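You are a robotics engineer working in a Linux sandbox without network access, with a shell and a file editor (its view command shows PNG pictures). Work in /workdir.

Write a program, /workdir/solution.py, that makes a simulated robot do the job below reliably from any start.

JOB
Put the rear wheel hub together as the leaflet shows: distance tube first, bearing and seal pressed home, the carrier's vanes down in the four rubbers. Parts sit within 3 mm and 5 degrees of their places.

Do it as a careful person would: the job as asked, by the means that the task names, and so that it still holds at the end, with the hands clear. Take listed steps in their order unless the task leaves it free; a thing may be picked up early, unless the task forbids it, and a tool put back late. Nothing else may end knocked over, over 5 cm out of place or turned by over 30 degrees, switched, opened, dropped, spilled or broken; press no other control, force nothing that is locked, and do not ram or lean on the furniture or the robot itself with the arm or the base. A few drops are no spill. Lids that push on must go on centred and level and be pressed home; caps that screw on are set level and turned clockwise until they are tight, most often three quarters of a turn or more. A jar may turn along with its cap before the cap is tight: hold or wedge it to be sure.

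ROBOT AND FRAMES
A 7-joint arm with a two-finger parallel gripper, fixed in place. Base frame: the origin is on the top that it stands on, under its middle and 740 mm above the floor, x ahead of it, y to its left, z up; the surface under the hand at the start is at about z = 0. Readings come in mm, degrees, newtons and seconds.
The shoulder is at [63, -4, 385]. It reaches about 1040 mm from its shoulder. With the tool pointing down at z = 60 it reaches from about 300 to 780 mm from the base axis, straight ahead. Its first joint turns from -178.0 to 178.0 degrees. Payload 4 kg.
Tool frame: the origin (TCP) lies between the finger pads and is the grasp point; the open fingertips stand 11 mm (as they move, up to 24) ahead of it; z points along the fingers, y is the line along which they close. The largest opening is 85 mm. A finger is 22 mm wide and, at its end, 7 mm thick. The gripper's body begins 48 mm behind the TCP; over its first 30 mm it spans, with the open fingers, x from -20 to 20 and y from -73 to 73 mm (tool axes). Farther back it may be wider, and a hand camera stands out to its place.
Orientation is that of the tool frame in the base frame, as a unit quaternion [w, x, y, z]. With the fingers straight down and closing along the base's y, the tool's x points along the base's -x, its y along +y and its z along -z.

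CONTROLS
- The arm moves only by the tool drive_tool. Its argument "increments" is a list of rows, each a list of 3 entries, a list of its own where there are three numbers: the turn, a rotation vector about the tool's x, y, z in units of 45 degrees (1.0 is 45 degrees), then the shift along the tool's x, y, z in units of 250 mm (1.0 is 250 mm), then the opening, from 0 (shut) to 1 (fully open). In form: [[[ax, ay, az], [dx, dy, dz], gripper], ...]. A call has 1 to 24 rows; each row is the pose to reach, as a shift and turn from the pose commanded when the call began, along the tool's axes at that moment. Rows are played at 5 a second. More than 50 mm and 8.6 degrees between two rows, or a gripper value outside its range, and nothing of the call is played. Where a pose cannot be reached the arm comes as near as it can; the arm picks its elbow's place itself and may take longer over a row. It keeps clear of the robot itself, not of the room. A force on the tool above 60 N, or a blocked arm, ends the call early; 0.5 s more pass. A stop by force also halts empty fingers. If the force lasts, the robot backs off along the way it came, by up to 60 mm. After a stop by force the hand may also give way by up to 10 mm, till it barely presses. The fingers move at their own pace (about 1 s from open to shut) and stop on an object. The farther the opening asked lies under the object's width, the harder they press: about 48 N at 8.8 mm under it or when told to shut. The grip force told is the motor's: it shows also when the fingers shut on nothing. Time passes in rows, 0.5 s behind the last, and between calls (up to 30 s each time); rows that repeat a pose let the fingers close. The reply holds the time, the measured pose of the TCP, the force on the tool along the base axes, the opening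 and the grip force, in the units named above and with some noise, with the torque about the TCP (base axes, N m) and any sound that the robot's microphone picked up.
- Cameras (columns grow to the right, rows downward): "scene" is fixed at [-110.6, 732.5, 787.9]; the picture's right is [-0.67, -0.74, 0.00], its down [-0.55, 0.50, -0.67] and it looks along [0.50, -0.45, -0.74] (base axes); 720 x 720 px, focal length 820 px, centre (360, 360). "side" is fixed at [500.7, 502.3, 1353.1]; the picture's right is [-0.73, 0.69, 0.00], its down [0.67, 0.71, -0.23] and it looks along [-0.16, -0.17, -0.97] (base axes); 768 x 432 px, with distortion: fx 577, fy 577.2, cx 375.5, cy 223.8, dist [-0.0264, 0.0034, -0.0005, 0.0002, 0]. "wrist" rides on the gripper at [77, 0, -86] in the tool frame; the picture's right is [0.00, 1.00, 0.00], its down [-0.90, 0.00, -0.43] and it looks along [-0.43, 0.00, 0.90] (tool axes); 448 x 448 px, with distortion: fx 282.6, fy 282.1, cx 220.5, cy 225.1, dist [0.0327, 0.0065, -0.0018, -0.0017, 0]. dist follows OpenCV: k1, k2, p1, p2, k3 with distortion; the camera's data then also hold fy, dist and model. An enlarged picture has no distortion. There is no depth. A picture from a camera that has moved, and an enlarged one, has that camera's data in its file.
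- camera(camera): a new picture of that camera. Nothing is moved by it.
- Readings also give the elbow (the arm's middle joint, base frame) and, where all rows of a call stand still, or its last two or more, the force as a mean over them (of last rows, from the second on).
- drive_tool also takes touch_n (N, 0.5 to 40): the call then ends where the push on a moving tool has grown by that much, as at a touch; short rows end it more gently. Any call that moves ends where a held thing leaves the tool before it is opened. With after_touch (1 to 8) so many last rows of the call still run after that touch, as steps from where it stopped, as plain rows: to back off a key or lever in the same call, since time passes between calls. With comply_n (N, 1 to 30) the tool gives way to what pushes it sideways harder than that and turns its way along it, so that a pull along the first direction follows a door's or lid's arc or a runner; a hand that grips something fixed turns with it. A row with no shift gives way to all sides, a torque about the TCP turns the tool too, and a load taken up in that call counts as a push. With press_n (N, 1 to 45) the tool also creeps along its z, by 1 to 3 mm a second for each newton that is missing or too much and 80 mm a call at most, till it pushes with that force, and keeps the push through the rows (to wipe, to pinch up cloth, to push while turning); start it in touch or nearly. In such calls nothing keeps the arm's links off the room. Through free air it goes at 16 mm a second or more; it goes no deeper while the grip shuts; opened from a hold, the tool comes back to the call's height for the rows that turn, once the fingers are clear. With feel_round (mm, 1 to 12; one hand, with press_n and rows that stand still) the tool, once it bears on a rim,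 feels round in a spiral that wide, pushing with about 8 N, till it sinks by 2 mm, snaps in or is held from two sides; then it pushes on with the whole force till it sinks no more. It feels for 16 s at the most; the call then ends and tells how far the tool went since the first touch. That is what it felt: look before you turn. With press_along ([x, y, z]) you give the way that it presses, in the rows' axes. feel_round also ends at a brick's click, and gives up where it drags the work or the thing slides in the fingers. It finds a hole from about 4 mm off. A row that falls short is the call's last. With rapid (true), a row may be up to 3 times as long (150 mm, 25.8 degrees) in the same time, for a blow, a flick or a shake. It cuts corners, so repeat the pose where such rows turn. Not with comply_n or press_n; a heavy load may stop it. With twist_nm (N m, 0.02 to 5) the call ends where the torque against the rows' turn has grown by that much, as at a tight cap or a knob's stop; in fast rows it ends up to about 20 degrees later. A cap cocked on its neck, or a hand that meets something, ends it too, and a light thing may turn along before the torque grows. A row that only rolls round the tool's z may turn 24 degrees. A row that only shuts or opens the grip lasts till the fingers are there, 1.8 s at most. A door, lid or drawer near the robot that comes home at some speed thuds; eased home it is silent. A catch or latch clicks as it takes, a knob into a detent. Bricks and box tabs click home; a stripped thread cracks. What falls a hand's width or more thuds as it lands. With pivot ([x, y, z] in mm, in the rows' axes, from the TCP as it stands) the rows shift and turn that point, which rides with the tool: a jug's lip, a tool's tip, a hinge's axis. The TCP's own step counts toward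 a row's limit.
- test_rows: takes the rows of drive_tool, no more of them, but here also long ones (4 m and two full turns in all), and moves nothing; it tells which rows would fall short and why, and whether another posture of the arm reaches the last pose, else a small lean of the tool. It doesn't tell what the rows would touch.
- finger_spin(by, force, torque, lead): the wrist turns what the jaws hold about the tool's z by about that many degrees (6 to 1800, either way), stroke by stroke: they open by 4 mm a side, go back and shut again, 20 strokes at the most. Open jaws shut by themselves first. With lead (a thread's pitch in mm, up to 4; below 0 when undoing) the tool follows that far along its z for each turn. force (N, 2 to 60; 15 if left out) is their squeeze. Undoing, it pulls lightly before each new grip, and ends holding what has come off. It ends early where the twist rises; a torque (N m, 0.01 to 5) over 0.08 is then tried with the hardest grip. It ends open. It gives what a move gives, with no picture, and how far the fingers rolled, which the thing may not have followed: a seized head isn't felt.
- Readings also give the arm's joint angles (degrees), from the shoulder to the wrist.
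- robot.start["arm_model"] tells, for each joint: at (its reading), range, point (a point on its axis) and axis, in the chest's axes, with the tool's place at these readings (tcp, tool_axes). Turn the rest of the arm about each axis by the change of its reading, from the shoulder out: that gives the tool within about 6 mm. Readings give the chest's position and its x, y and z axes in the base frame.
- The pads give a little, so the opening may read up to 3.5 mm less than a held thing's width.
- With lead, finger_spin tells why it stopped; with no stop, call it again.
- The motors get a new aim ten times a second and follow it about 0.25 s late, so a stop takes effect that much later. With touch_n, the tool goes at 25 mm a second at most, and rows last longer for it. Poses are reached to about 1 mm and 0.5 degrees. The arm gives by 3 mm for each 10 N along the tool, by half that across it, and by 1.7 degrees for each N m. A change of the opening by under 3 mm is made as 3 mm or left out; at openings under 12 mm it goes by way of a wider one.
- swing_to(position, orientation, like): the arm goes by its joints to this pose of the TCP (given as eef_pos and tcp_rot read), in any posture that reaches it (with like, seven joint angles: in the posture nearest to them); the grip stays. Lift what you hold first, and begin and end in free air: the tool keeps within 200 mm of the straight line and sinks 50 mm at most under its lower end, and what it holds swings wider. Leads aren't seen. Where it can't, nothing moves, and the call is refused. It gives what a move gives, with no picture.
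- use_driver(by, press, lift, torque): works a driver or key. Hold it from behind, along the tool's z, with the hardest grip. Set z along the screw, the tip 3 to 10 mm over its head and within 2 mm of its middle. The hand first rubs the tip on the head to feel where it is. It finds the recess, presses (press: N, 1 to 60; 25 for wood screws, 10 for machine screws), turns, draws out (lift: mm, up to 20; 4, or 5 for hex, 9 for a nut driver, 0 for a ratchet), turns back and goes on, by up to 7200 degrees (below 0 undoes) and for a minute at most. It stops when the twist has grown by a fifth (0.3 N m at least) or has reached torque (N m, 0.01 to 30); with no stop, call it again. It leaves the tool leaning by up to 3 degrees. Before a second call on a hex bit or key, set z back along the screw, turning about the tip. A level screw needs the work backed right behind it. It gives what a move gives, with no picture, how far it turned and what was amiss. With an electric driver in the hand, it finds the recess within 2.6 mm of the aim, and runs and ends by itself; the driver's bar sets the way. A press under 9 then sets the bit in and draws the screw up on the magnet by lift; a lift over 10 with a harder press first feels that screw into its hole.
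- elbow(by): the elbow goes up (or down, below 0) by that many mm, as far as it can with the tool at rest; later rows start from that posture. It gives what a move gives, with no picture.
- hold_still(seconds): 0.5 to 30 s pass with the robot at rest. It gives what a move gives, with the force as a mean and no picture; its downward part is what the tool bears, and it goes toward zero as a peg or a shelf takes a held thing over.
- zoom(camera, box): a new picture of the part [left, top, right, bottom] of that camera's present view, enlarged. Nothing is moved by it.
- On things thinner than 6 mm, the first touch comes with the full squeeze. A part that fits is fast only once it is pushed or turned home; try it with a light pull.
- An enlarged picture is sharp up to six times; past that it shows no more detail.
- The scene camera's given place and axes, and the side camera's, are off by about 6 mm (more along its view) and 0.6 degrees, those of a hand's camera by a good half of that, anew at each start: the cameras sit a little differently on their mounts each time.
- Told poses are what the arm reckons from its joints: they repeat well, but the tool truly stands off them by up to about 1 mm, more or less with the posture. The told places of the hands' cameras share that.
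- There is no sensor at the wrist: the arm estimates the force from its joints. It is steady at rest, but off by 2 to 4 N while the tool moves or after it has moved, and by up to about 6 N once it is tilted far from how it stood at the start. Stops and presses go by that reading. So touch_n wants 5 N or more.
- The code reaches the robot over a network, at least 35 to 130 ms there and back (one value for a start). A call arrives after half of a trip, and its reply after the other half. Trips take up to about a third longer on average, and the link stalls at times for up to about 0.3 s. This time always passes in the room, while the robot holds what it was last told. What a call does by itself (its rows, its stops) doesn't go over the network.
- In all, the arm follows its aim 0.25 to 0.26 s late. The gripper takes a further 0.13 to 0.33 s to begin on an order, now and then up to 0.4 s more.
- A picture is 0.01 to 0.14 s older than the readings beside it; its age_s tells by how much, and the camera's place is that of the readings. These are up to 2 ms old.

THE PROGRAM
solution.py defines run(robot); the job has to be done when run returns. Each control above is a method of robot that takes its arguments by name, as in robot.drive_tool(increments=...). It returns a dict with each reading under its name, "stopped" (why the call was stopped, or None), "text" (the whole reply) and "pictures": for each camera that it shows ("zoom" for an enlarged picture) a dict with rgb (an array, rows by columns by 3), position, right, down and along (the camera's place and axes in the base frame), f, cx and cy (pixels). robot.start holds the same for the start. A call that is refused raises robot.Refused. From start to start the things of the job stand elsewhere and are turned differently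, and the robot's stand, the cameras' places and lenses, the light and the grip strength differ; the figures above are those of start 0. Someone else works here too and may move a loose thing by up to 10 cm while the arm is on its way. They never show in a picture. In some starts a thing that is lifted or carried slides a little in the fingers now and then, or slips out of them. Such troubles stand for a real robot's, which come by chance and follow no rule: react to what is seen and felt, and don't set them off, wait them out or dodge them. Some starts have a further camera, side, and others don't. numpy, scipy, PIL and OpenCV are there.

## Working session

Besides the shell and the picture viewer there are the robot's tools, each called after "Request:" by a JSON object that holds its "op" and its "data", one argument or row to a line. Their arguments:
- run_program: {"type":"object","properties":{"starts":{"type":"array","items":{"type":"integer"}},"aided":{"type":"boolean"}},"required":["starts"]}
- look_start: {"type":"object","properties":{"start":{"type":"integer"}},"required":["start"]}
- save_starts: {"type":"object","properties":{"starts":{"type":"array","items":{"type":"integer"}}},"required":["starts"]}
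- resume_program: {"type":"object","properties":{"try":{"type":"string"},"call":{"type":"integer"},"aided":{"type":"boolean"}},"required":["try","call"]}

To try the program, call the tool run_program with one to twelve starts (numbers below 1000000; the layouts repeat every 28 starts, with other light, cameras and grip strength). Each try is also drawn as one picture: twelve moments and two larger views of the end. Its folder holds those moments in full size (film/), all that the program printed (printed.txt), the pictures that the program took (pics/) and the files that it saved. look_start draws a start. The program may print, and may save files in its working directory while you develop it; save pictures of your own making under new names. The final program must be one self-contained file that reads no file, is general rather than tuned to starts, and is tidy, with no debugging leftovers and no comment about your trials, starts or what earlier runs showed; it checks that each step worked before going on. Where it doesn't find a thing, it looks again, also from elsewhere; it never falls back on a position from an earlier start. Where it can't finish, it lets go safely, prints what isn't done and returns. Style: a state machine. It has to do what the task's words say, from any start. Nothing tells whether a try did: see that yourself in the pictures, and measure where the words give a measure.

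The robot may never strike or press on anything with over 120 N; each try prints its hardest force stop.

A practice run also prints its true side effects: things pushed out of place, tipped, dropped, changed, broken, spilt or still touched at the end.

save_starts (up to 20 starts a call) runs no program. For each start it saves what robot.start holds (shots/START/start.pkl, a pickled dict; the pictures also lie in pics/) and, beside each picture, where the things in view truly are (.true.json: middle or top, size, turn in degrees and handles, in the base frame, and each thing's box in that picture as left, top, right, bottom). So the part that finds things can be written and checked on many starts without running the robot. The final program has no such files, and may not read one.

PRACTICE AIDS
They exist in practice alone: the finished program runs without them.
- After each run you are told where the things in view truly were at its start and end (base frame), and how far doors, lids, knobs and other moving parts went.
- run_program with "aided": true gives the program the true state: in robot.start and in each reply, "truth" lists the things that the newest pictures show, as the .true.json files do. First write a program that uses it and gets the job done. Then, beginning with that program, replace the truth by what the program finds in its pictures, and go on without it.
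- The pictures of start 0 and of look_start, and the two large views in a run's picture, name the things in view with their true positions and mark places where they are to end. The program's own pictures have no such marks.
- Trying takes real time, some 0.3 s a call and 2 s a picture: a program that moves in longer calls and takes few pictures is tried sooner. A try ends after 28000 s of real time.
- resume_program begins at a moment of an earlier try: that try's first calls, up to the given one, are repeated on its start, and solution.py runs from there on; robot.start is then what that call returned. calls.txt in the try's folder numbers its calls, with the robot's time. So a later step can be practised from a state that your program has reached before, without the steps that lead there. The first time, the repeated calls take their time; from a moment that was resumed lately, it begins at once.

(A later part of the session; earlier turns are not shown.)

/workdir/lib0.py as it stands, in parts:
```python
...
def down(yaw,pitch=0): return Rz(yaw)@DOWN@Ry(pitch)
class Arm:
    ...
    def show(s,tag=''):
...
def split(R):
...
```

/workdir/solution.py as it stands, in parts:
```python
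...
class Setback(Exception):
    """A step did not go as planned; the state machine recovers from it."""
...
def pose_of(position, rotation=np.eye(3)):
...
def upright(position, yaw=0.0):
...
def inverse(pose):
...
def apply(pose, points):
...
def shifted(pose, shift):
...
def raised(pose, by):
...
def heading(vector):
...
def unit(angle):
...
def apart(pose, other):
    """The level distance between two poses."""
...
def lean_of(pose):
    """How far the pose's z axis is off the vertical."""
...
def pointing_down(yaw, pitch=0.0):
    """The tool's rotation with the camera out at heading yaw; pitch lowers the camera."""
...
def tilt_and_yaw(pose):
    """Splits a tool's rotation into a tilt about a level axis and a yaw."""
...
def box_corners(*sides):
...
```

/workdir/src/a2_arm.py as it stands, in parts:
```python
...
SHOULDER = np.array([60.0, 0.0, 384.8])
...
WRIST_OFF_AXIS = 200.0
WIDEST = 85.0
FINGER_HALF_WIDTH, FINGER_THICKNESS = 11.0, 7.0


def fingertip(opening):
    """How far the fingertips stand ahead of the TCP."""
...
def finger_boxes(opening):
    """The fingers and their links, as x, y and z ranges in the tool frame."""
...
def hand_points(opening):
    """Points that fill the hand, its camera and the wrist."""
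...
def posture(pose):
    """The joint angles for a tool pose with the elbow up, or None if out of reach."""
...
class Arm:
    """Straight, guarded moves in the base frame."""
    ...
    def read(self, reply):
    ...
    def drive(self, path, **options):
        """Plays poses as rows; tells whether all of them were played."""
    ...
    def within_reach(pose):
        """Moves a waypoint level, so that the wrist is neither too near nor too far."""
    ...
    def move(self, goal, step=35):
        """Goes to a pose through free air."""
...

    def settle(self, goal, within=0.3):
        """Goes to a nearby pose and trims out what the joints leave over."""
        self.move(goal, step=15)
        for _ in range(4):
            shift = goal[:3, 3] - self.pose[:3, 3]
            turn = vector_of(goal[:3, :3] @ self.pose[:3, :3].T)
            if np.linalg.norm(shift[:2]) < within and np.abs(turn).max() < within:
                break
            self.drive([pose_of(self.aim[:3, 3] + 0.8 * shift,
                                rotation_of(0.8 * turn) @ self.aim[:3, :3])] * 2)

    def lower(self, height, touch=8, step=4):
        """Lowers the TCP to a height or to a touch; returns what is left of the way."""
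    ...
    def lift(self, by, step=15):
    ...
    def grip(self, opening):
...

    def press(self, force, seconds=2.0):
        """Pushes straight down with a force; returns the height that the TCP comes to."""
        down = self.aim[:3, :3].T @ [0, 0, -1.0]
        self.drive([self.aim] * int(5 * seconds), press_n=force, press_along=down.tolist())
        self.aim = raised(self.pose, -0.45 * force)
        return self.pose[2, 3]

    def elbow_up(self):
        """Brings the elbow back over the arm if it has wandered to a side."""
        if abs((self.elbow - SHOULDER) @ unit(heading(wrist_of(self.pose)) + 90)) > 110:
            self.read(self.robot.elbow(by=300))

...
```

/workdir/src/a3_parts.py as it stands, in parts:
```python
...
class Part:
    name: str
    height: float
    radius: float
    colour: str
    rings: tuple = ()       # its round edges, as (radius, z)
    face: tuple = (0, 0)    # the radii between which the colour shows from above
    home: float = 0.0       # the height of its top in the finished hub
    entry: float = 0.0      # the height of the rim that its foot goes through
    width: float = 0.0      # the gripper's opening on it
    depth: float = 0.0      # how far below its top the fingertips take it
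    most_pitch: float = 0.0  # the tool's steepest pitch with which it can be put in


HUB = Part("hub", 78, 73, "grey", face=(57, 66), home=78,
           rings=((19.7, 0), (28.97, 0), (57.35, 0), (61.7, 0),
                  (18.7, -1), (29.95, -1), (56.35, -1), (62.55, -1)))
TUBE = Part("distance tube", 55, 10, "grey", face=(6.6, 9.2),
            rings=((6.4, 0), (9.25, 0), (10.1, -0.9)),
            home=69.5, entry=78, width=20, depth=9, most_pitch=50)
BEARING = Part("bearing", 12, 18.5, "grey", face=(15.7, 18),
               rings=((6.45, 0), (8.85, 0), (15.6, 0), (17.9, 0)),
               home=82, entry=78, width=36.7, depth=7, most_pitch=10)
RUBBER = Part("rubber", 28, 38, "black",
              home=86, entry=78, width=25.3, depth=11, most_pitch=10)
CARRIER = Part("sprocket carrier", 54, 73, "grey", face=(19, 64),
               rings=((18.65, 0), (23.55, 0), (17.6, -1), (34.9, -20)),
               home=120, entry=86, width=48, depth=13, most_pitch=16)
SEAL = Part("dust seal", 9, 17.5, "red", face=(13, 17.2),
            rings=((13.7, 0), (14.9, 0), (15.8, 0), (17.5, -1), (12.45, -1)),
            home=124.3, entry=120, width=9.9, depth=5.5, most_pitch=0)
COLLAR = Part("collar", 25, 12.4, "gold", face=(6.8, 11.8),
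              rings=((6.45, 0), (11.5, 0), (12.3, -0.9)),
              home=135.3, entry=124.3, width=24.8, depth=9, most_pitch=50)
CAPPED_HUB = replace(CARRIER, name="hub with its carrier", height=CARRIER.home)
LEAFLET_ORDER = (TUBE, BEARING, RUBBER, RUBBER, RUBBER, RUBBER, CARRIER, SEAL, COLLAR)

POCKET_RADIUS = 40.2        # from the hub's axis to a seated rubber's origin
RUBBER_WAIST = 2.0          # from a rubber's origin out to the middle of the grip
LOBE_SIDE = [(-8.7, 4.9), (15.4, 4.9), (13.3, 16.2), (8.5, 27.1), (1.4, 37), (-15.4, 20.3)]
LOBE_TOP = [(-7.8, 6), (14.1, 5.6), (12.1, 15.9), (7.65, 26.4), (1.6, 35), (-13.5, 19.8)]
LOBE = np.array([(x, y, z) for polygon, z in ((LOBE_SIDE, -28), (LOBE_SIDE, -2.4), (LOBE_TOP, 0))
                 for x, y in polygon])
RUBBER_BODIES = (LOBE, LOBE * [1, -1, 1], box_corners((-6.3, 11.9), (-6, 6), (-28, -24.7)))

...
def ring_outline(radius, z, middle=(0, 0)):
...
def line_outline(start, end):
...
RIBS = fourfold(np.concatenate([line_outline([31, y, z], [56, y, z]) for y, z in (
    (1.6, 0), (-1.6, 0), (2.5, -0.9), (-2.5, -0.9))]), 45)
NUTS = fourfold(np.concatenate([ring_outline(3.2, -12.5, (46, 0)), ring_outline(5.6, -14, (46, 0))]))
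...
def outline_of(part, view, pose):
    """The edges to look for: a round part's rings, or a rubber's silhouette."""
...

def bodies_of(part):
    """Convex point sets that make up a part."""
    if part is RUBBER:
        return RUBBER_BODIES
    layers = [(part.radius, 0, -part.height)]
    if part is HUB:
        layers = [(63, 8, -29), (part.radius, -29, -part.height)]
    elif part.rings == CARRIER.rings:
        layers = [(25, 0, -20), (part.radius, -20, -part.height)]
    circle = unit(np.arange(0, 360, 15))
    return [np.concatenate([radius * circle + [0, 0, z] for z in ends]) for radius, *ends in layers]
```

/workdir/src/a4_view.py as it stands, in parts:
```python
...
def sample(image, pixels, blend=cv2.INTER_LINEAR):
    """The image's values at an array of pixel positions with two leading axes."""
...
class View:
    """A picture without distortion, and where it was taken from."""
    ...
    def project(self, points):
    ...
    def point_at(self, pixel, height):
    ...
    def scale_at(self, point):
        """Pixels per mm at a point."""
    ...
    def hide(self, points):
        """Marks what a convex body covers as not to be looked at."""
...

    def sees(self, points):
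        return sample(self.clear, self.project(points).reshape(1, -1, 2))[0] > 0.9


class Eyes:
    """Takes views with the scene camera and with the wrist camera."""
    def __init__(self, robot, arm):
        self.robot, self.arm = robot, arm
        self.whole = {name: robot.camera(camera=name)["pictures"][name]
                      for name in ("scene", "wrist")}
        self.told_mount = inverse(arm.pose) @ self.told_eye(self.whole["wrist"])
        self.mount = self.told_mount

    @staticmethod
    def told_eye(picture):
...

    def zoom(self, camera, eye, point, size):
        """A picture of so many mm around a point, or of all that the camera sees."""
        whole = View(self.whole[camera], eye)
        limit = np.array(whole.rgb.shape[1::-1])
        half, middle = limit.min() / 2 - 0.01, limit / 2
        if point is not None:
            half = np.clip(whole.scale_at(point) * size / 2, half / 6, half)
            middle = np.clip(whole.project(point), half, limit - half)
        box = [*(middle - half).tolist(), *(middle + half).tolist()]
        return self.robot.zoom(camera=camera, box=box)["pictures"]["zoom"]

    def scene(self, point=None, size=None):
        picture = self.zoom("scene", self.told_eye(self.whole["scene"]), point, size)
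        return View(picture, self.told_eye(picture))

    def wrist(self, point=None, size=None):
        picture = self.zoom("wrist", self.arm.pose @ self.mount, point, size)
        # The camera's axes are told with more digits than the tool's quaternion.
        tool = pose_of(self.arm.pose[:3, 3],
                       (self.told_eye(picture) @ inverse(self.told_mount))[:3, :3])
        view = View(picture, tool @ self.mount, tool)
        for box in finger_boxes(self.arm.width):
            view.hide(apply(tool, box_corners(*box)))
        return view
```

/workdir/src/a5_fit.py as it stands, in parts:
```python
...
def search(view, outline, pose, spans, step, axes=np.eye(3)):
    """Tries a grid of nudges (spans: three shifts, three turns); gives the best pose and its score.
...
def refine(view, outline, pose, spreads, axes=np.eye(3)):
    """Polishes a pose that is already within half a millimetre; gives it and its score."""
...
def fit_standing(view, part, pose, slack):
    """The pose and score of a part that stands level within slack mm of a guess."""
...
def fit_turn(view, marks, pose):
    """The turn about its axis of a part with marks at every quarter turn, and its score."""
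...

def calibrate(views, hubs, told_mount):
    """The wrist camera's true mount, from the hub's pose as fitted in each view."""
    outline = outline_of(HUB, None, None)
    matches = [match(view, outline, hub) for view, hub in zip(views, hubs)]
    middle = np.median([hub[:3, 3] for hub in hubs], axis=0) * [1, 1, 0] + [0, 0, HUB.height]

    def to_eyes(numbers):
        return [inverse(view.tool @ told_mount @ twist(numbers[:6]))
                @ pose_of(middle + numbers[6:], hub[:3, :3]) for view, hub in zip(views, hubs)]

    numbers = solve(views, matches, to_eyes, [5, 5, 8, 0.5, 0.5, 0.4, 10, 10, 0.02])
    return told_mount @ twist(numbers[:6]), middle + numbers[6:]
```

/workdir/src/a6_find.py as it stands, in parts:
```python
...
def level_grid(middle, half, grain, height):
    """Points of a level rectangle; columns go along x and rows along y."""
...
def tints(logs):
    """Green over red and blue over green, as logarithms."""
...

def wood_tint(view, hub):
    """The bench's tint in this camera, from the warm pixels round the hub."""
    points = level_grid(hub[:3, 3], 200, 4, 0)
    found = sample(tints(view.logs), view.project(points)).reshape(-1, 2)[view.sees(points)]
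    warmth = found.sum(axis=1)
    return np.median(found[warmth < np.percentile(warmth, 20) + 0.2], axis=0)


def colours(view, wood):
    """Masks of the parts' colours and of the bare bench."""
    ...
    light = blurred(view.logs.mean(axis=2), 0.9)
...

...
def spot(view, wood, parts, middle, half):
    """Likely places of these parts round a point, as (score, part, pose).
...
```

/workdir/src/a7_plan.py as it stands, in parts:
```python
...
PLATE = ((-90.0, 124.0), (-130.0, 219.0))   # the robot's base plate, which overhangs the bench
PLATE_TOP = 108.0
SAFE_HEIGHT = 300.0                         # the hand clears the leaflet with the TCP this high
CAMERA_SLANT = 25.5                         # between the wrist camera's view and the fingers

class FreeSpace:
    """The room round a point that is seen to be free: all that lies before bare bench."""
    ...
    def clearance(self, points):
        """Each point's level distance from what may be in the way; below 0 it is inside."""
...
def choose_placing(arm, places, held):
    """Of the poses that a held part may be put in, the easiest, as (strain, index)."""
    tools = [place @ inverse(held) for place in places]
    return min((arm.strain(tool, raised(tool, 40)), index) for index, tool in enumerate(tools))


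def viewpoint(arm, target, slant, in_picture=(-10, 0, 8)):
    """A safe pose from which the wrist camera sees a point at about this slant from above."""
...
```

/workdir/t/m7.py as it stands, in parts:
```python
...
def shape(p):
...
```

View /workdir/t/a.png

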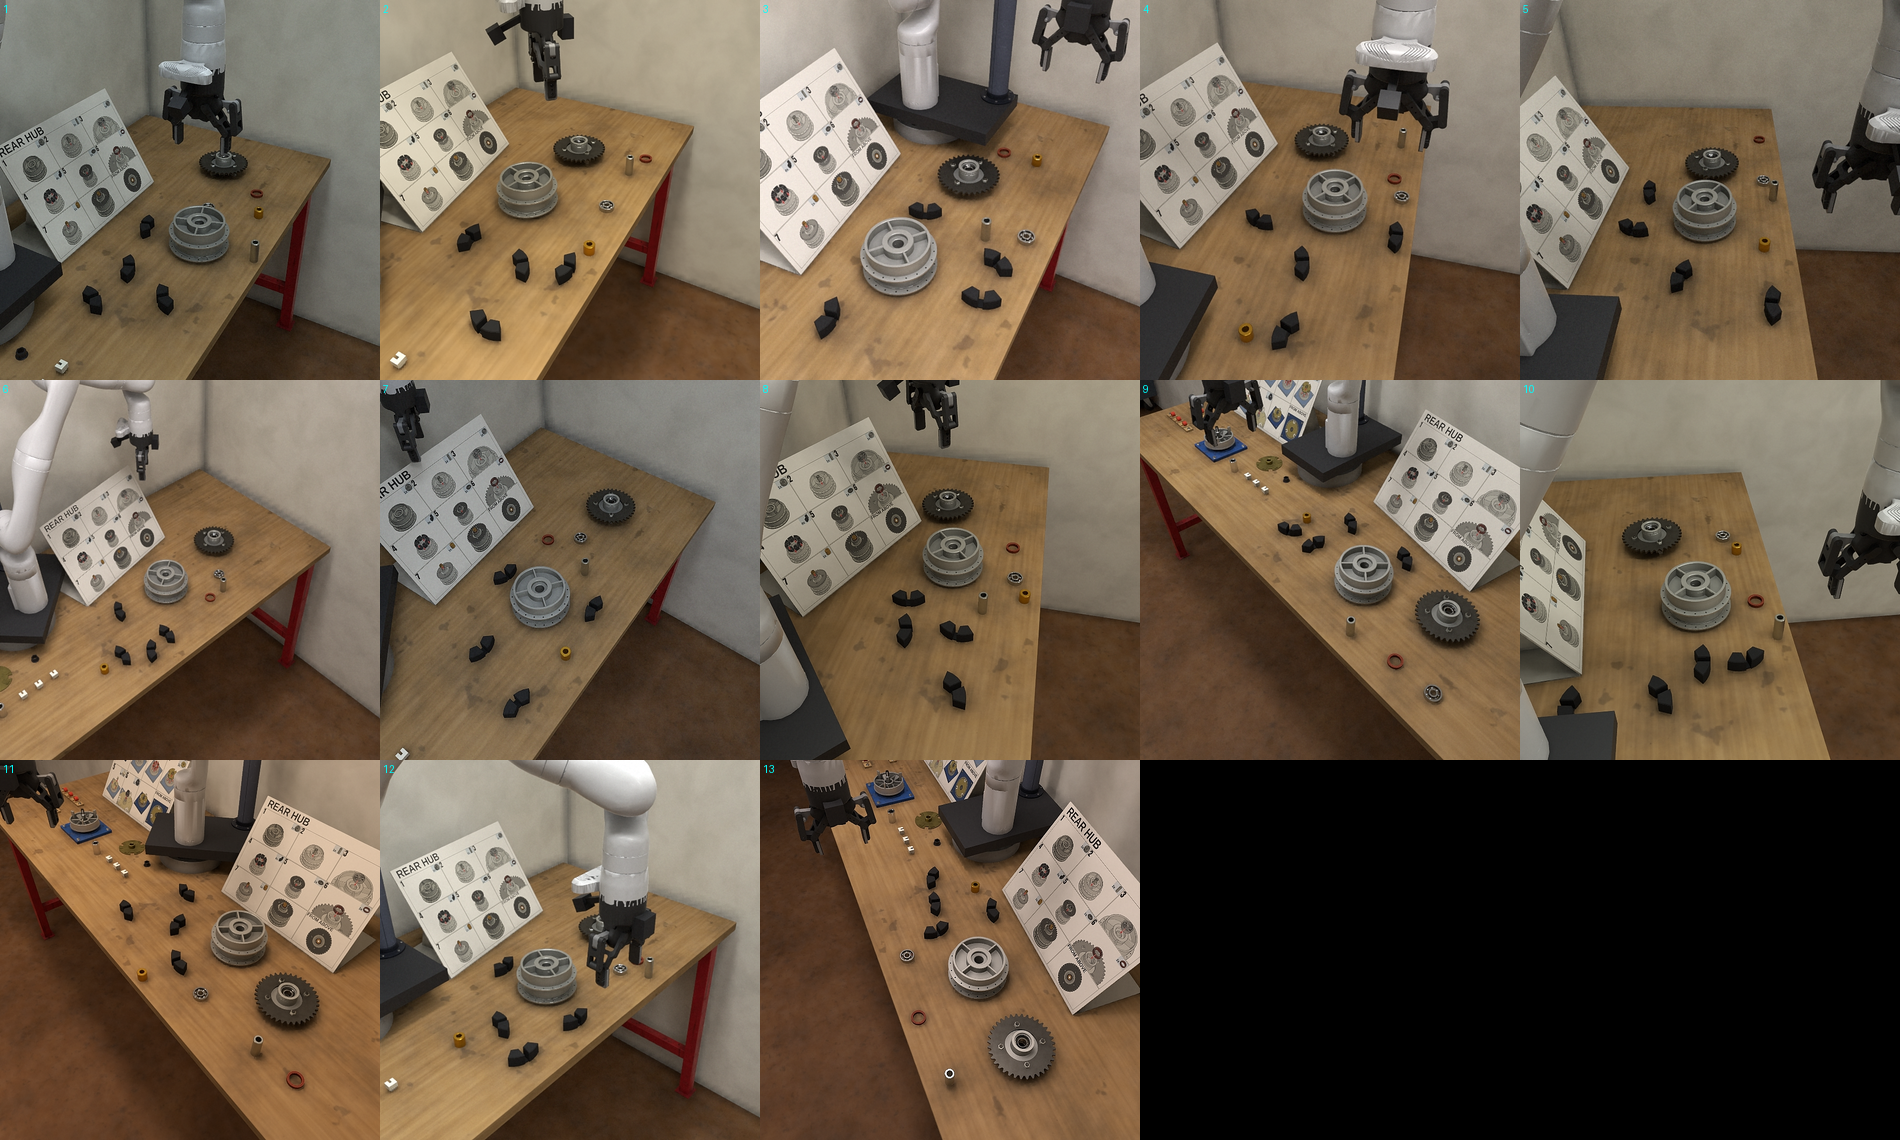

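```bash
cd /workdir && python3 - <<'E'
import re
def sub(f,old,new):
    s=open(f).read(); assert old in s,(f,old); open(f,'w').write(s.replace(old,new))

# ---- arm
sub('src/a2_arm.py','''FINGER_HALF_WIDTH, FINGER_THICKNESS = 11.0, 7.0
''','''FINGER_HALF_WIDTH, FINGER_THICKNESS = 11.0, 7.0
SAFE_HEIGHT = 300.0     # with the TCP this high, the fingers clear the leaflet
CARRY_HEIGHT = 205.0    # with the TCP this high, the hand's body and camera clear it
''')
sub('src/a2_arm.py','''    def settle(self''','''    def rise(self, height):
        if self.pose[2, 3] < height - 2:
            self.move(self.within_reach(raised(self.aim, height - self.aim[2, 3])), step=20)

    def travel(self, goal, height=SAFE_HEIGHT):
        """Goes up to a height, across and down to a pose."""
        self.rise(height)
        if goal[2, 3] < height - 2:
            self.move(self.within_reach(raised(goal, height - goal[2, 3])))
        self.move(goal)
        self.elbow_up()

    def settle(self''')

# ---- parts
s=open('src/a3_parts.py').read()
a=s.index('    most_pitch: float'); b=s.index('CAPPED_HUB =')
s=s[:a]+'''    most_pitch: float = 0.0  # the tool's steepest pitch with which it can be put in
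    push: float = 8.0       # the force up to which it is lowered in the fingers
    press_opening: float = 0.0
    press_forces: tuple = (10,)
    snaps: bool = False


HUB = Part("hub", 78, 73, "grey", face=(57, 66), home=78,
           rings=((19.7, 0), (28.97, 0), (57.35, 0), (61.7, 0),
                  (18.7, -1), (29.95, -1), (56.35, -1), (62.55, -1)))
TUBE = Part("distance tube", 55, 10, "grey", face=(6.6, 9.2),
            rings=((6.4, 0), (9.25, 0), (10.1, -0.9)),
            home=69.5, entry=78, width=20, depth=9, most_pitch=50)
BEARING = Part("bearing", 12, 18.5, "grey", face=(15.7, 18),
               rings=((6.45, 0), (8.85, 0), (15.6, 0), (17.9, 0)),
               home=82, entry=78, width=36.7, depth=7, most_pitch=10,
               press_opening=24, press_forces=(30, 45, 54), snaps=True)
RUBBER = Part("rubber", 28, 38, "black",
              home=86, entry=78, width=25.3, depth=11, most_pitch=10,
              push=24, press_forces=(28, 42))
CARRIER = Part("sprocket carrier", 54, 73, "grey", face=(19, 64),
               rings=((18.65, 0), (23.55, 0), (17.6, -1), (34.9, -20)),
               home=120, entry=86, width=48, depth=13, most_pitch=16,
               push=14, press_opening=34, press_forces=(25, 42))
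SEAL = Part("dust seal", 9, 17.5, "red", face=(13, 17.2),
            rings=((13.7, 0), (14.9, 0), (15.8, 0), (17.5, -1), (12.45, -1)),
            home=124.3, entry=120, width=9.9, depth=5.5, most_pitch=0,
            press_opening=22, press_forces=(30, 45, 54), snaps=True)
COLLAR = Part("collar", 25, 12.4, "gold", face=(6.8, 11.8),
              rings=((6.45, 0), (11.5, 0), (12.3, -0.9)),
              home=135.3, entry=124.3, width=24.8, depth=9, most_pitch=50,
              push=12, press_forces=(15, 30))
'''+s[b:]
s=s.replace('''def bodies_of(part):''','''def flank_of(part, view, pose):
    """The two sides of a plain cylinder and the near arc of its foot."""
    towards = heading(apply(inverse(pose), view.eye[:3, 3]))
    foot = ring_outline(part.radius - 0.3, 0.4 - part.height)
    sides = [line_outline(rim - [0, 0, 1], rim - [0, 0, part.height])
             for rim in part.radius * unit(towards + np.array([-84.0, 84.0]))]
    return np.concatenate([foot[foot[:, 0] @ unit(towards) > 0.2 * part.radius], *sides])


def bodies_of(part):''')
open('src/a3_parts.py','w').write(s)

# ---- view
s=open('src/a4_view.py').read()
s=s[:s.index('    def zoom(self')]+'''    def zoom(self, camera, eye, point, size):
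        """A picture of so many mm round a point. With no size, the point is given in
        shares of the whole picture, and the picture covers a good quarter of that."""
        whole = View(self.whole[camera], eye)
        limit = np.array(whole.rgb.shape[1::-1])
        half, middle = limit.min() / 2 - 0.01, limit / 2
        if size is not None:
            half = np.clip(whole.scale_at(point) * size / 2, half / 6, half)
            middle = whole.project(point)
        elif point is not None:
            half, middle = 0.58 * half, limit * point
        middle = np.clip(middle, half, limit - half)
        box = [*(middle - half).tolist(), *(middle + half).tolist()]
        return self.robot.zoom(camera=camera, box=box)["pictures"]["zoom"]

    def scene(self, point=None, size=None):
        picture = self.zoom("scene", self.told_eye(self.whole["scene"]), point, size)
        view = View(picture, shifted(self.told_eye(picture), self.scene_shift))
        view.hide(apply(self.arm.pose, hand_points(self.arm.width)))
        return view

    def wrist(self, point=None, size=None):
        picture = self.zoom("wrist", self.arm.pose @ self.mount, point, size)
        # The camera's axes are told with more digits than the tool's quaternion.
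        tool = pose_of(self.arm.pose[:3, 3],
                       (self.told_eye(picture) @ inverse(self.told_mount))[:3, :3])
        view = View(picture, tool @ self.mount, tool)
        for box in finger_boxes(self.arm.width):
            view.hide(apply(tool, box_corners(*box)))
        return view


'''
s=s.replace('''        self.mount = self.told_mount
''','''        self.mount = self.told_mount
        self.scene_shift = np.zeros(3)
''')
s=s.replace('''    def sees(self''','''    def hide_part(self, part, pose):
        for body in bodies_of(part):
            self.hide(apply(pose, body))

    def sees(self''')
open('src/a4_view.py','w').write(s)

# ---- fit
sub('src/a5_fit.py','''def calibrate(''','''def fit_held(view, part, pose):
    """The pose and score of a held part, which may have slid or swivelled between the pads."""
    def outline_at(pose):
        outline = outline_of(part, view, pose)
        if part is RUBBER:
            return outline
        return np.concatenate([outline, NUTS if part is CARRIER else flank_of(part, view, pose)])

    axes, fits = view.tool[:3, :3], []
    slid, _ = search(view, outline_at(pose), pose, [9, 0, 9, 0, 25, 0], 1.1, axes)
    for start, spans in ((pose, [0.8, 0.8, 0, 0, 0, 1.5]), (slid, [1.6, 0.8, 2, 0, 4, 0])):
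        start, _ = search(view, outline_at(start), start, spans, 0.4, axes)
        turn = 2 if part in (RUBBER, CARRIER) else 0
        fits.append(refine(view, outline_at(start), start, [2, 2, 0.5, 0.5, 0.7, turn], axes))
    return fits[int(fits[1][1] > fits[0][1] + 0.08)]


def fit_hub_freely(view, hub):
    """The hub's pose and score in a view whose camera is not yet calibrated."""
    outline, axes = outline_of(HUB, view, hub), view.eye[:3, :3]
    hub, _ = search(view, outline[:len(outline) // 2:2], hub, [10, 10, 12, 0, 0, 0], 1.5, axes)
    hub, _ = search(view, outline, hub, [1.5, 1.5, 4, 0, 0, 0], 0.4, axes)
    return refine(view, outline, hub, [2, 2, 4, 0.3, 0.3, 0], axes)


def calibrate(''')

# ---- find
s=open('src/a6_find.py').read()
a=s.index('def wood_tint'); b=s.index('def colours')
s=s[:a]+'''def wood_tint(view):
    """The bench's tint in this camera, from the middle of a view of the working area."""
    points = level_grid(view.point_at(np.array(view.clear.shape) / 2, 0), 200, 4, 0)
    found = sample(tints(view.logs), view.project(points)).reshape(-1, 2)[view.sees(points)]
    warmth = found.sum(axis=1)
    return np.median(found[np.abs(warmth - np.percentile(warmth, 35)) < 0.1], axis=0)


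'''+s[b:]
open('src/a6_find.py','w').write(s)
sub('src/a7_plan.py','''SAFE_HEIGHT = 300.0                         # the hand clears the leaflet with the TCP this high
''','')
E
cat > src/a8_bench.py <<'E'
# ---------------------------------------------------------------- keeping track of the bench

SPOTTING_ORDER = (CARRIER, RUBBER, SEAL, COLLAR, BEARING, TUBE)
WORKING_RADIUS = 600.0      # the job's parts lie this near to the hub
QUARTERS = ((0, 0), (0, 1), (1, 0), (1, 1))
# Spin, TCP height, pitch and the hub's x and y in the tool frame.
CALIBRATION_VIEWS = ((0, 200, 0, 0, 0), (0, 125, 0, 0, 0), (90, 125, 0, 0, 0), (90, 190, 0, 45, 50),
                     (-90, 190, 0, 45, -50), (-90, 125, 0, 0, 0), (0, 150, -22, 0, 0))


class Bench:
    """What is known of the hub and of the loose parts, and the looks that find it out."""

    def __init__(self, arm, eyes):
        self.arm, self.eyes = arm, eyes
        self.shape = HUB
        self.hub = upright([*arm.pose[:2, 3], HUB.height])  # its x points into a pocket
        self.wood = {}
        self.leads = []         # likely places of loose parts, as (score, part, pose)
        self.trodden = []       # places where things have stood, so the bench is there
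        self.views = []

    @property
    def top(self):
        """The hub's pose at the height of its present top."""
        return raised(self.hub, self.shape.height - HUB.height)

    def look_from(self, target, slant, size):
        self.arm.travel(viewpoint(self.arm, target[:3, 3], slant))
        return self.eyes.wrist(target[:3, 3], size)

    def stations(self):
        """Places to look from: the hub, then a ring round it."""
        outwards = heading(self.hub[:3, 3] - SHOULDER)
        ring = [shifted(self.hub, 270 * unit(outwards + turn)) for turn in range(30, 390, 60)]
        return [self.hub] + [place for place in ring if apart(place, pose_of(SHOULDER)) > 200]

    # The hub

    def find_hub(self):
        """Spots the hub in either camera and confirms it from close by."""
        for station in [None] + self.stations():
            views = [] if station is None else [self.look_from(station, 15, 700)]
            views.append(self.eyes.scene())
            for view in reversed(views):
                wood = wood_tint(view)
                found = spot(view, wood, [self.shape], self.hub[:3, 3], 800)
                for _, _, lead in [find for find in found if find[0] > 0.3][:2]:
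                    if self.confirm_hub(lead):
                        return
        raise Setback("the hub is nowhere to be seen")

    def confirm_hub(self, lead):
        view = self.look_from(lead, 20, 420)
        wood = wood_tint(view)
        for score, _, top in spot(view, wood, [self.shape], lead[:3, 3], 140)[:1]:
            if score > 0.3:
                self.hub = pose_of([*top[:2, 3], HUB.height], self.hub[:3, :3])
                self.wood.setdefault("wrist", wood)
                return True
        return False

    def calibrate_cameras(self):
        """Finds the wrist camera's true mount from views of the hub, then the scene camera's shift."""
        views, hubs = [], []
        outwards = heading(self.hub[:3, 3] - SHOULDER)
        for spin, height, pitch, x, y in CALIBRATION_VIEWS:
            rotation = pointing_down(outwards + spin, pitch)
            tool = pose_of([*self.hub[:2, 3], height] - rotation @ [x, y, 0], rotation)
            if self.arm.strain(tool) < 10:
                self.arm.travel(tool, 125 if views else SAFE_HEIGHT)
                views.append(self.eyes.wrist(self.hub[:3, 3], 150))
                hub, score = fit_hub_freely(views[-1], self.hub)
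                if score < 0.4:
                    raise Setback("the hub is not where it was")
                hubs.append(hub)
        mount, middle = calibrate(views, hubs, self.eyes.told_mount)
        self.hub = upright(middle)
        for view in views:
            view.eye = view.tool @ mount
        if len(views) < 4 or max(apart(fit_standing(view, HUB, self.hub, 3)[0], self.hub)
                                 for view in views) > 0.9:
            raise Setback("the views of the hub do not agree")
        self.eyes.mount = mount

    def refit_hub(self, view, slack):
        """Updates the hub's pose from a close view; tells whether the hub is in it."""
        top, score = fit_standing(view, self.shape, self.top, slack)
        if score < 0.36:
            return False
        if self.shape is HUB:
            turned, score = fit_turn(view, RIBS, top)
            if score > 0.4:
                top = turned
        self.hub = raised(top, HUB.height - self.shape.height)
        return True

    def view_hub(self):
        """A view straight down on the hub, wherever that stands now."""
        for _ in range(2):
            view = self.look_from(self.top, 0, 190)
            if self.refit_hub(view, 8):
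                return view
            self.find_hub()
        raise Setback("the hub cannot be made out")

    def seats(self, part):
        """The poses that a part may have in the finished hub."""
        turns = range(0, 360, 90 if part in (RUBBER, CARRIER) else 15)
        offset = pose_of([POCKET_RADIUS * (part is RUBBER), 0, part.home - HUB.height])
        return [self.hub @ upright([0, 0, 0], turn) @ offset for turn in turns]

    def filled_pockets(self, view):
        """Which pockets look dark from above, beside the hub's rim."""
        def light(pose, points):
            return np.median(sample(view.logs.mean(axis=2), view.project(apply(pose, points))[None]))

        rim = light(self.hub, ring_outline(59.5, 0)[:, 0])
        lobe = ring_outline(6, 0, (1, 17))[:, 0]
        return {index for index, seat in enumerate(self.seats(RUBBER))
                if max(light(seat, lobe), light(seat, lobe * [1, -1, 1])) < rim - 0.8}

    def shows_in_hub(self, view, part):
        """Whether a round part shows on the hub's axis, at about its height."""
        seat = self.seats(part)[0]
        pose, score = fit_standing(view, part, seat, 2)
        return score > 0.5 and apart(pose, seat) < 2.5

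    # The loose parts

    def note(self, view, camera, middle, half):
        """Adds what a view shows to the leads, and returns those finds, best first."""
        clear = view.clear.copy()
        view.hide_part(self.shape, self.top)
        view.hide(box_corners(*PLATE, (PLATE_TOP - 40, PLATE_TOP)))
        found = spot(view, self.wood[camera], SPOTTING_ORDER, middle[:3, 3], half)
        view.clear = clear
        found = [find for find in found if find[0] > 0.24
                 and HUB.radius < apart(find[2], self.hub) < WORKING_RADIUS]
        self.leads += found
        return sorted(found, key=lambda find: -find[0])

    def survey(self, station):
        """Looks over the bench with both cameras."""
        self.note(self.look_from(station, 20, 700), "wrist", station, 400)
        view = self.eyes.scene()
        wood = self.wood.setdefault("scene", wood_tint(view))
        for score, _, top in spot(view, wood, [self.shape], self.hub[:3, 3], 50)[:1]:
            self.eyes.scene_shift += (score > 0.35) * (self.top - top)[:3, 3]
        for quarter in QUARTERS:
            self.note(self.eyes.scene(quarter), "scene", self.hub, WORKING_RADIUS)
            if station is not self.hub:
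                self.note(self.eyes.wrist(quarter), "wrist", station, 400)

    def forget(self, place, part=None):
        self.leads = [lead for lead in self.leads
                      if apart(lead[2], place) > 30 or part not in (None, lead[1])]

    def measure(self, part, guess, slack):
        """A standing part's exact pose from where the hand is, or None if it is not there."""
        view = self.eyes.wrist(guess[:3, 3] - [0, 0, part.height / 3], 2 * part.radius + 50)
        pose, score = fit_standing(view, part, guess, slack)
        if part is CARRIER:
            pose, nuts = fit_turn(view, NUTS, pose)
            score = min(score + 0.15, nuts + 0.05)
        return pose if score > 0.58 else None

    def find(self, part):
        """Follows the leads to a part, and surveys the bench anew when they run out."""
        dismissed = []
        for station in [None] + self.stations():
            if station is not None:
                self.survey(station)
            for _ in range(3):
                leads = [(score - apart(pose, self.hub) / 3000, pose)
                         for score, kind, pose in self.leads
                         if kind is part and all(apart(pose, other) > 30 for other in dismissed)]
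                if not leads:
                    break
                _, lead = max(leads, key=lambda lead: lead[0])
                dismissed.append(lead)
                self.forget(lead, part)
                self.views = [self.look_from(lead, CAMERA_SLANT, 340)]
                found = [pose for _, kind, pose in self.note(self.views[0], "wrist", lead, 165)
                         if kind is part]
                for guess in sorted(found[:3], key=lambda pose: apart(pose, lead)):
                    pose = self.measure(part, guess, 6)
                    if pose is not None:
                        self.trodden.append(pose[:2, 3])
                        return pose
        raise Setback(f"the {part.name} is nowhere to be seen")

    def room_round(self, part, pose):
        """The free room round a part that has just been found."""
        views = self.views + [self.look_from(pose, 0, 380)]
        return FreeSpace(views, self.wood["wrist"], pose[:3, 3], 180, self.hub, self.shape.height,
                         without=(part, pose))

    def free_places(self, part):
        """Bare places on the bench for a part to stand, roomiest first."""
        views = [self.look_from(self.hub, slant, 700) for slant in (CAMERA_SLANT, 0)]
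        space = FreeSpace(views, self.wood["wrist"], self.hub[:3, 3], 300, self.hub, self.shape.height)
        known = self.trodden + [pose[:2, 3] for score, _, pose in self.leads if score > 0.55]
        hull = cv2.convexHull(np.array(known + [self.hub[:2, 3]], np.float32))
        points = level_grid(self.hub[:3, 3], 240, 15, 0).reshape(-1, 3)
        points = points[[cv2.pointPolygonTest(hull, point[:2].tolist(), True) > -10
                         for point in points]]
        room = space.clearance(points) - part.radius
        return [upright([*points[index, :2], part.height])
                for index in np.argsort(-room) if room[index] > 15]


E
cat > src/a9_job.py <<'E'
# ---------------------------------------------------------------- the state machine

MOST_SETBACKS = 8           # for each part


class Job:
    """Each state is a method that returns the next state."""

    def __init__(self, robot):
        self.arm = Arm(robot)
        self.eyes = Eyes(robot, self.arm)
        self.bench = Bench(self.arm, self.eyes)
        self.troubles = (Setback, robot.Refused)
        self.todo = list(LEAFLET_ORDER)
        self.calibrated = False
        self.setbacks = 0
        self.place = None       # where the part stands on the bench
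        self.grasp = None
        self.held = None        # the part's pose in the tool frame
        self.parking = None     # where to stand the part, to take it anew
        self.seat = 0           # which of the part's seats it goes into
        self.pressed = False
        self.pockets = set()    # those whose rubbers are pressed home

    @property
    def part(self):
        return self.todo[0]

    def run(self):
        state = self.find_hub
        while state:
            try:
                state = state()
            except self.troubles as trouble:
                print(f"Setback with the {self.part.name}: {trouble}.")
                self.setbacks += 1
                state = (self.recover if self.setbacks <= MOST_SETBACKS else
                         self.give_up if state != self.give_up else None)
        missing = ", ".join(part.name for part in self.todo)
        print(f"Not done: {missing}." if missing else "The hub is put together.")

    def find_hub(self):
        self.arm.rise(SAFE_HEIGHT)
        self.bench.find_hub()
        return self.calibrate

    def calibrate(self):
        self.bench.calibrate_cameras()
        self.calibrated = True
        return self.inspect_hub

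    def inspect_hub(self):
        """Sees from above whether the present part is in the hub."""
        view = self.bench.view_hub()
        if self.part is RUBBER:
            fresh = self.bench.filled_pockets(view) - self.pockets
            if fresh and self.seat not in fresh:
                self.seat, self.pressed = min(fresh), False
            inside = bool(fresh)
        else:
            inside = self.bench.shows_in_hub(view, self.part)
        if inside:
            return self.tick_off if self.pressed else self.press_home
        if self.pressed:
            self.pressed = False
            raise Setback("it does not show in its seat")
        return self.find_part

    def tick_off(self):
        part = self.todo.pop(0)
        print(f"The {part.name} is in its place.")
        if part is RUBBER:
            self.pockets.add(self.seat)
        if part is CARRIER:
            self.bench.shape = CAPPED_HUB
        self.setbacks, self.pressed = 0, False
        return self.find_part if self.todo else self.withdraw

    def find_part(self):
        self.arm.opening = WIDEST
        self.place = self.bench.find(self.part)
        return self.plan_grasp

    def open_seats(self):
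        return {index: seat for index, seat in enumerate(self.bench.seats(self.part))
                if self.part is not RUBBER or index not in self.pockets}

    def plan_grasp(self):
        """Chooses how to take the part, and where to stand it if that grip cannot put it in."""
        def placing_cost(grasp, held):
            if abs(grasp.pitch) > self.part.most_pitch:
                return 0
            return choose_placing(self.arm, self.open_seats(), held)[0]

        space = self.bench.room_round(self.part, self.place)
        self.grasp = choose_grasp(self.arm, self.part, self.place, space, placing_cost)
        if self.grasp is None:
            raise Setback("it is out of reach")
        self.parking = None
        return self.approach if abs(self.grasp.pitch) <= self.part.most_pitch else self.plan_parking

    def plan_parking(self):
        held = inverse(self.grasp.tool(self.part, self.place)) @ self.place
        for place in self.bench.free_places(self.part):
            turned = {turn: place @ upright([0, 0, 0], turn) for turn in range(0, 360, 15)}
            strain, turn = choose_placing(self.arm, turned, held)
            plumb = pose_of([*place[:2, 3], 20], pointing_down(heading(place[:3, 3])))
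            if strain < 2 and all(posture(shifted(plumb, 40 * unit(angle))) is not None
                                  for angle in range(0, 360, 60)):
                self.parking = turned[turn]
                return self.approach
        raise Setback("there is no room to take it anew")

    def approach(self):
        """Brings the open fingers round the part, looking again on the way down."""
        arm, part = self.arm, self.part

        def over_part(gap):
            return raised(self.grasp.tool(part, self.place), part.depth + gap)

        gaps = (max(72 - part.height, 20), 8)
        arm.opening = self.grasp.opening
        arm.travel(over_part(gaps[0]))
        for gap in gaps:
            if gap != gaps[0] and arm.lower(over_part(gap)[2, 3]) > 3:
                raise Setback("the hand met something on the way down")
            place = self.bench.measure(part, self.place, 5)
            if place is None:
                raise Setback("it is no longer where it was")
            self.place = place
            arm.settle(over_part(gap))
        if arm.lower(self.grasp.tool(part, self.place)[2, 3]) > 2:
            raise Setback("the fingers met something beside it")
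        return self.take

    def holding(self):
        return self.held is not None and abs(self.arm.width - self.grasp.width) < 4

    def take(self):
        self.arm.grip(self.grasp.shut)
        self.held = inverse(self.arm.pose) @ self.place
        if not self.holding():
            raise Setback("the fingers did not close on it")
        self.bench.forget(self.place)
        self.arm.lift(15, step=8)
        return self.carry

    def look_in_hand(self, size):
        """Updates how the part is held; returns the view, with the part hidden."""
        if not self.holding():
            raise Setback("it has slipped out")
        view = self.eyes.wrist((self.arm.pose @ self.held)[:3, 3] - [0, 0, self.part.height / 3], size)
        pose, score = fit_held(view, self.part, view.tool @ self.held)
        if score < 0.3:
            raise Setback("it cannot be made out in the hand")
        self.held = inverse(view.tool) @ pose
        view.hide_part(self.part, pose)
        return view

    def carry(self):
        self.arm.rise(CARRY_HEIGHT)
        self.look_in_hand(2 * self.part.radius + 50)
        if self.parking is not None:
            return self.park
        strain, self.seat = choose_placing(self.arm, self.open_seats(), self.held)
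        if not np.isfinite(strain):
            raise Setback("the hand cannot bring it to its seat")
        return self.align

    def tool_at(self, top):
        """The tool's pose that has the part over its seat, with its top at this height."""
        return raised(self.bench.seats(self.part)[self.seat], top - self.part.home) @ inverse(self.held)

    def align(self):
        """Sees the part and the hub in one picture and brings the one over the other."""
        arm, part = self.arm, self.part
        hover = max(part.entry, RUBBER.home * bool(self.pockets)) + part.height + 8
        # The carrier would hide the hub, so the hub is seen from beside it.
        tool = self.tool_at(hover + 12)
        arm.travel(shifted(tool, -65 * (part is CARRIER) * unit(heading(tool[:, 0]))), CARRY_HEIGHT)
        if part is CARRIER:
            view = self.eyes.wrist(self.bench.hub[:3, 3], 170)
            view.hide_part(part, view.tool @ self.held)
            if not self.bench.refit_hub(view, 5):
                raise Setback("the hub is not where it was")
        for _ in range(4):
            arm.settle(self.tool_at(hover))
            view = self.look_in_hand(2 * part.radius + 90)
            if part is not CARRIER and not self.bench.refit_hub(view, 4):
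                raise Setback("the hub is not where it was")
            if np.abs(self.tool_at(hover) - arm.pose)[:3, 3].max() < 1.2:
                arm.settle(self.tool_at(hover), within=0.2)
                return self.insert
        raise Setback("it does not come to rest over its seat")

    def insert(self):
        """Lowers the part as far as the fingers can follow it."""
        arm, part = self.arm, self.part
        corners = np.concatenate([box_corners(*box) for box in finger_boxes(arm.width)])
        finger_drop = -apply(inverse(self.held), corners)[:, 2].min()
        top = max(part.home - 1, part.entry + 0.8 + finger_drop)
        left = arm.lower(self.tool_at(top)[2, 3], touch=part.push)
        entered = part.entry - (top + left - part.height)
        if left > 1.5 and entered < min(0.4 * part.height, 12):
            raise Setback("it does not go into its seat")
        return self.let_go

    def release(self):
        self.arm.grip(min(self.grasp.opening, self.grasp.width + 8))
        self.held = None
        self.arm.lift(self.part.depth + 12)

    def let_go(self):
        self.release()
        return self.press_home

    def park(self):
        """Stands the part on the bench, to take it anew."""
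        tool = self.parking @ inverse(self.held)
        self.arm.travel(raised(tool, 70), CARRY_HEIGHT)
        self.look_in_hand(2 * self.part.radius + 50)
        tool = self.parking @ inverse(self.held)
        self.arm.move(raised(tool, 65))
        if self.arm.lower(tool[2, 3] - 0.5) > 4:
            raise Setback("something is in the way on the bench")
        self.release()
        self.bench.leads.append((1.0, self.part, self.parking))
        return self.find_part

    def press_home(self):
        """Presses on the part with the fingertips, harder till it is at its height or snaps."""
        arm, part = self.arm, self.part
        seat = self.bench.seats(part)[self.seat if part is RUBBER else 0]
        tip = fingertip(part.press_opening)
        yaws = (heading(seat[:, 0]) + np.array([-90, 90]) if part is RUBBER
                else tilt_and_yaw(arm.aim)[1] + np.arange(0, 360, 30))
        tools = [pose_of(seat[:3, 3] + [0, 0, tip + 32], pointing_down(yaw)) for yaw in yaws]
        tool = min(tools, key=lambda tool: arm.strain(tool)
                   + np.linalg.norm(tool[:3, 0] - arm.aim[:3, 0]))
        arm.rise(tool[2, 3])
        arm.opening = part.press_opening
        arm.move(tool)
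        arm.settle(tool)
        arm.heard = ""
        arm.lower(part.home + tip - 1)
        for force in part.press_forces:
            proud = arm.press(force) - tip - part.home
            if "snap" in arm.heard or (proud < 1 and not part.snaps):
                break
        arm.lift(25)
        if proud > (2 if "snap" in arm.heard else 0.7 if part.snaps else 1.5):
            raise Setback(f"it stands {proud:.1f} mm proud")
        self.pressed = True
        return self.inspect_hub

    def recover(self):
        """Goes on with a part that is still held; else clears the hand and looks anew."""
        self.arm.grip(self.arm.opening)
        if self.holding():
            return self.carry
        self.held = None
        self.arm.grip(max(self.arm.opening, self.arm.width + 6))
        self.arm.rise(SAFE_HEIGHT)
        return self.inspect_hub if self.calibrated else self.find_hub

    def give_up(self):
        """Stands a held part where it came from and clears the hand."""
        if self.holding():
            tool = self.place @ inverse(self.held)
            self.arm.travel(raised(tool, 70), CARRY_HEIGHT)
            self.arm.lower(tool[2, 3] - 1)
            self.release()
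        return self.withdraw

    def withdraw(self):
        self.arm.rise(SAFE_HEIGHT)


def run(robot):
    Job(robot).run()
E
python3 - <<'E'
def sub(f,old,new):
    s=open(f).read(); assert old in s,(f,old); open(f,'w').write(s.replace(old,new))
sub('/workdir/src/a7_plan.py','''    """Of the poses that a held part may be put in, the easiest, as (strain, index)."""
    tools = [place @ inverse(held) for place in places]
    return min((arm.strain(tool, raised(tool, 40)), index) for index, tool in enumerate(tools))
''','''    """Of the poses that a held part may be put in, the easiest, as (strain, key)."""
    tools = {key: place @ inverse(held) for key, place in places.items()}
    return min((arm.strain(tool, raised(tool, 40)), key) for key, tool in tools.items())
''')
sub('/workdir/src/a2_arm.py','''        down = self.aim[:3, :3].T @ [0, 0, -1.0]
        self.drive([self.aim] * int(5 * seconds), press_n=force, press_along=down.tolist())
        self.aim = raised(self.pose, -0.45 * force)
        return self.pose[2, 3]
''','''        down = self.aim[:3, :3].T @ [0, 0, -1.0]
        steady = min(force, 45)
        self.drive([self.aim] * 10, press_n=steady, press_along=down.tolist())
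        self.aim = raised(self.pose, -GIVE * steady)
        if force > steady:
            self.drive([raised(self.aim, -GIVE * (force - steady))] * 4)
            self.aim = raised(self.pose, -GIVE * force)
        return self.pose[2, 3]
''')
sub('/workdir/src/a2_arm.py','def press(self, force, seconds=2.0)','def press(self, force)')
sub('/workdir/src/a2_arm.py','''WIDEST = 85.0
''','''GIVE = 0.45             # mm that the arm gives for each N along the tool
WIDEST = 85.0
''')
E
cat > src/z_dev.py <<'E'


# ================= development only
import pickle, time, traceback
from PIL import Image
np.set_printoptions(suppress=True, linewidth=200, precision=1)
DEV = dict(clock=0, truth=[], n=0, log=open('log.txt', 'w'), views=[])
def L(*a):
    print('%6.1f' % DEV['clock'], *a, file=DEV['log'], flush=True)
def P(p): return '%s y%.1f l%.1f' % (p[:3, 3], heading(p[:, 0]), lean_of(p))
def _truth(part, pose):
    T = [t for t in DEV['truth'] if t['name'].split()[-1] == part.name.split()[-1]]
    if not T: return ''
    c = apply(pose, [0, 0, -part.height / 2])
    t = min(T, key=lambda t: np.linalg.norm(c - t['centre']))
    return 'err %s yaw %s tilt %s' % (c - t['centre'], t['yaw'], t['tilt'])
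def _save(view, outline, pose, tag):
    im = view.rgb.copy()
    for u in np.int32(np.round(view.project(apply(pose, outline[:, 0])))):
        if 0 <= u[0] < im.shape[1] and 0 <= u[1] < im.shape[0]: im[u[1], u[0]] = (0, 255, 0)
    DEV['n'] += 1
    Image.fromarray(im).save('f%03d_%s.jpg' % (DEV['n'], tag), quality=92)
    DEV['views'].append(dict(n=DEV['n'], tag=tag, pic=DEV.get('pics'), f=view.focal, c=view.centre, eye=view.eye, tool=view.tool, pose=pose, w=DEV.get('w'), truth=DEV['truth']))
    return 'f%03d' % DEV['n']
def _wrap_fit(name):
    f = globals()[name]
    def g(view, part, pose, *a):
        r = f(view, part, pose, *a)
        if name == 'fit_turn':
            L('   turn %.1f s%.2f' % (heading(r[0][:, 0]), r[1]))
        else:
            L('  ', name, part.name, P(r[0]), 'moved', (r[0] - pose)[:3, 3], 's%.2f' % r[1], _truth(part, r[0]),
              _save(view, outline_of(part, view, r[0]), r[0], name[4:] + '_' + part.name.split()[-1]))
        return r
    globals()[name] = g
for _n in ('fit_standing', 'fit_held', 'fit_turn'): _wrap_fit(_n)
def _wrap(cls, name, show):
    f = getattr(cls, name)
    def g(self, *a, **k):
        r = f(self, *a, **k); L('  ', name, show(self, r, *a)); return r
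    g.__name__ = name
    setattr(cls, name, g)
_wrap(Arm, 'lower', lambda s, r, *a: 'left %.1f push %.1f z %.1f %s' % (r, s.push, s.pose[2, 3], s.stopped[:60]))
_wrap(Arm, 'press', lambda s, r, *a: '%s z %.1f push %.1f %s %s' % (a, r, s.push, s.heard[:40].strip(), s.stopped[:60]))
_wrap(Arm, 'grip', lambda s, r, *a: '%s w %.1f f %.0f %s' % (a, s.width, s.squeeze, s.stopped[:60]))
_wrap(Arm, 'travel', lambda s, r, *a: '%s q %s' % (P(s.pose), np.round(s.joints).astype(int)))
_wrap(Bench, 'note', lambda s, r, *a: '%s %s' % (a[1], [(k.name.split()[-1][:4], round(float(c), 2), int(p[0, 3]), int(p[1, 3])) for c, k, p in r[:9]]))
def _pockets(s, r, view):
    light = lambda pose, pts: np.median(sample(view.logs.mean(axis=2), view.project(apply(pose, pts))[None]))
    lobe = ring_outline(6, 0, (1, 17))[:, 0]; rim = light(s.hub, ring_outline(59.5, 0)[:, 0])
    return '%s %s' % (r, [(round(float(light(q, lobe) - rim), 2), round(float(light(q, lobe * [1, -1, 1]) - rim), 2)) for q in s.seats(RUBBER)])
_wrap(Bench, 'filled_pockets', _pockets)
_cg = choose_grasp
def choose_grasp(arm, part, pose, space, *a):
    g = _cg(arm, part, pose, space, *a)
    if g:
        pts = apply(g.tool(part, pose), hand_points(g.opening)); c = space.clearance(pts); low = pts[:, 2] < 65
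        L('   grasp', g, 'gaps %.0f %.0f' % (c[low].min(initial=99), c[~low].min(initial=99)))
    return g
def _state(name):
    f = getattr(Job, name)
    def g(self):
        L(name.upper(), self.todo[0].name if self.todo else '', 'call', DEV.get('calls'))
        try: return f(self)
        except self.troubles as e:
            L('!! SETBACK', e); print('  at %.0f s call %s in %s' % (DEV['clock'], DEV.get('calls'), name)); raise
    g.__name__ = name
    setattr(Job, name, g)
for _n, _f in list(vars(Job).items()):
    if callable(_f) and _f.__code__.co_argcount == 1 and _n not in ('run', 'holding', 'open_seats', 'release'): _state(_n)
class Spy:
    def __init__(self, robot): self._r = robot
    def __getattr__(self, name):
        f = getattr(self._r, name)
        if name in ('start', 'Refused'): return f
        def g(**k):
            r = f(**k); DEV['clock'] = r.get('clock', DEV['clock']); DEV['calls'] = DEV.get('calls', 0) + 1; DEV['w'] = r.get('grip_width')
            if name in ('zoom', 'camera'):
                DEV['truth'] = r.get('truth') or []; DEV['pics'] = DEV.get('pics', 0) + 1
            h = r.get('text', '').partition('heard:')[2].strip()
            if h or (r.get('stopped') and 'touch_n' not in k): L('   ~', name, 'heard', h[:50], 'stop', r.get('stopped'), 'w', r.get('grip_width'), r.get('eef_pos'))
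            return r
        return g
def run(robot):
    t0 = time.time()
    try: Job(Spy(robot)).run()
    except Exception: L(traceback.format_exc()); print(traceback.format_exc()[-700:])
    print('clock %.0f calls %d pics %d real %.0f' % (DEV['clock'], DEV['calls'], DEV['pics'], time.time() - t0))
    pickle.dump(DEV['views'], open('views.pkl', 'wb'))
E
cat > build.sh <<'E'
#!/bin/sh
cd /workdir
if [ "$1" = dev ]; then cat src/a[1-9]*.py src/z_dev.py > solution.py; else cat src/a[1-9]*.py > solution.py; fi
python3 -m py_compile solution.py && wc -l solution.py
E
chmod +x build.sh; tail -c 60 src/a*.py | grep -c . ; ./build.sh dev; rm -f log.txt; python3 -m pyflakes solution.py 2>&1 | head
```

```text
24
1520 solution.py
python3.13: No module named pyflakes
```

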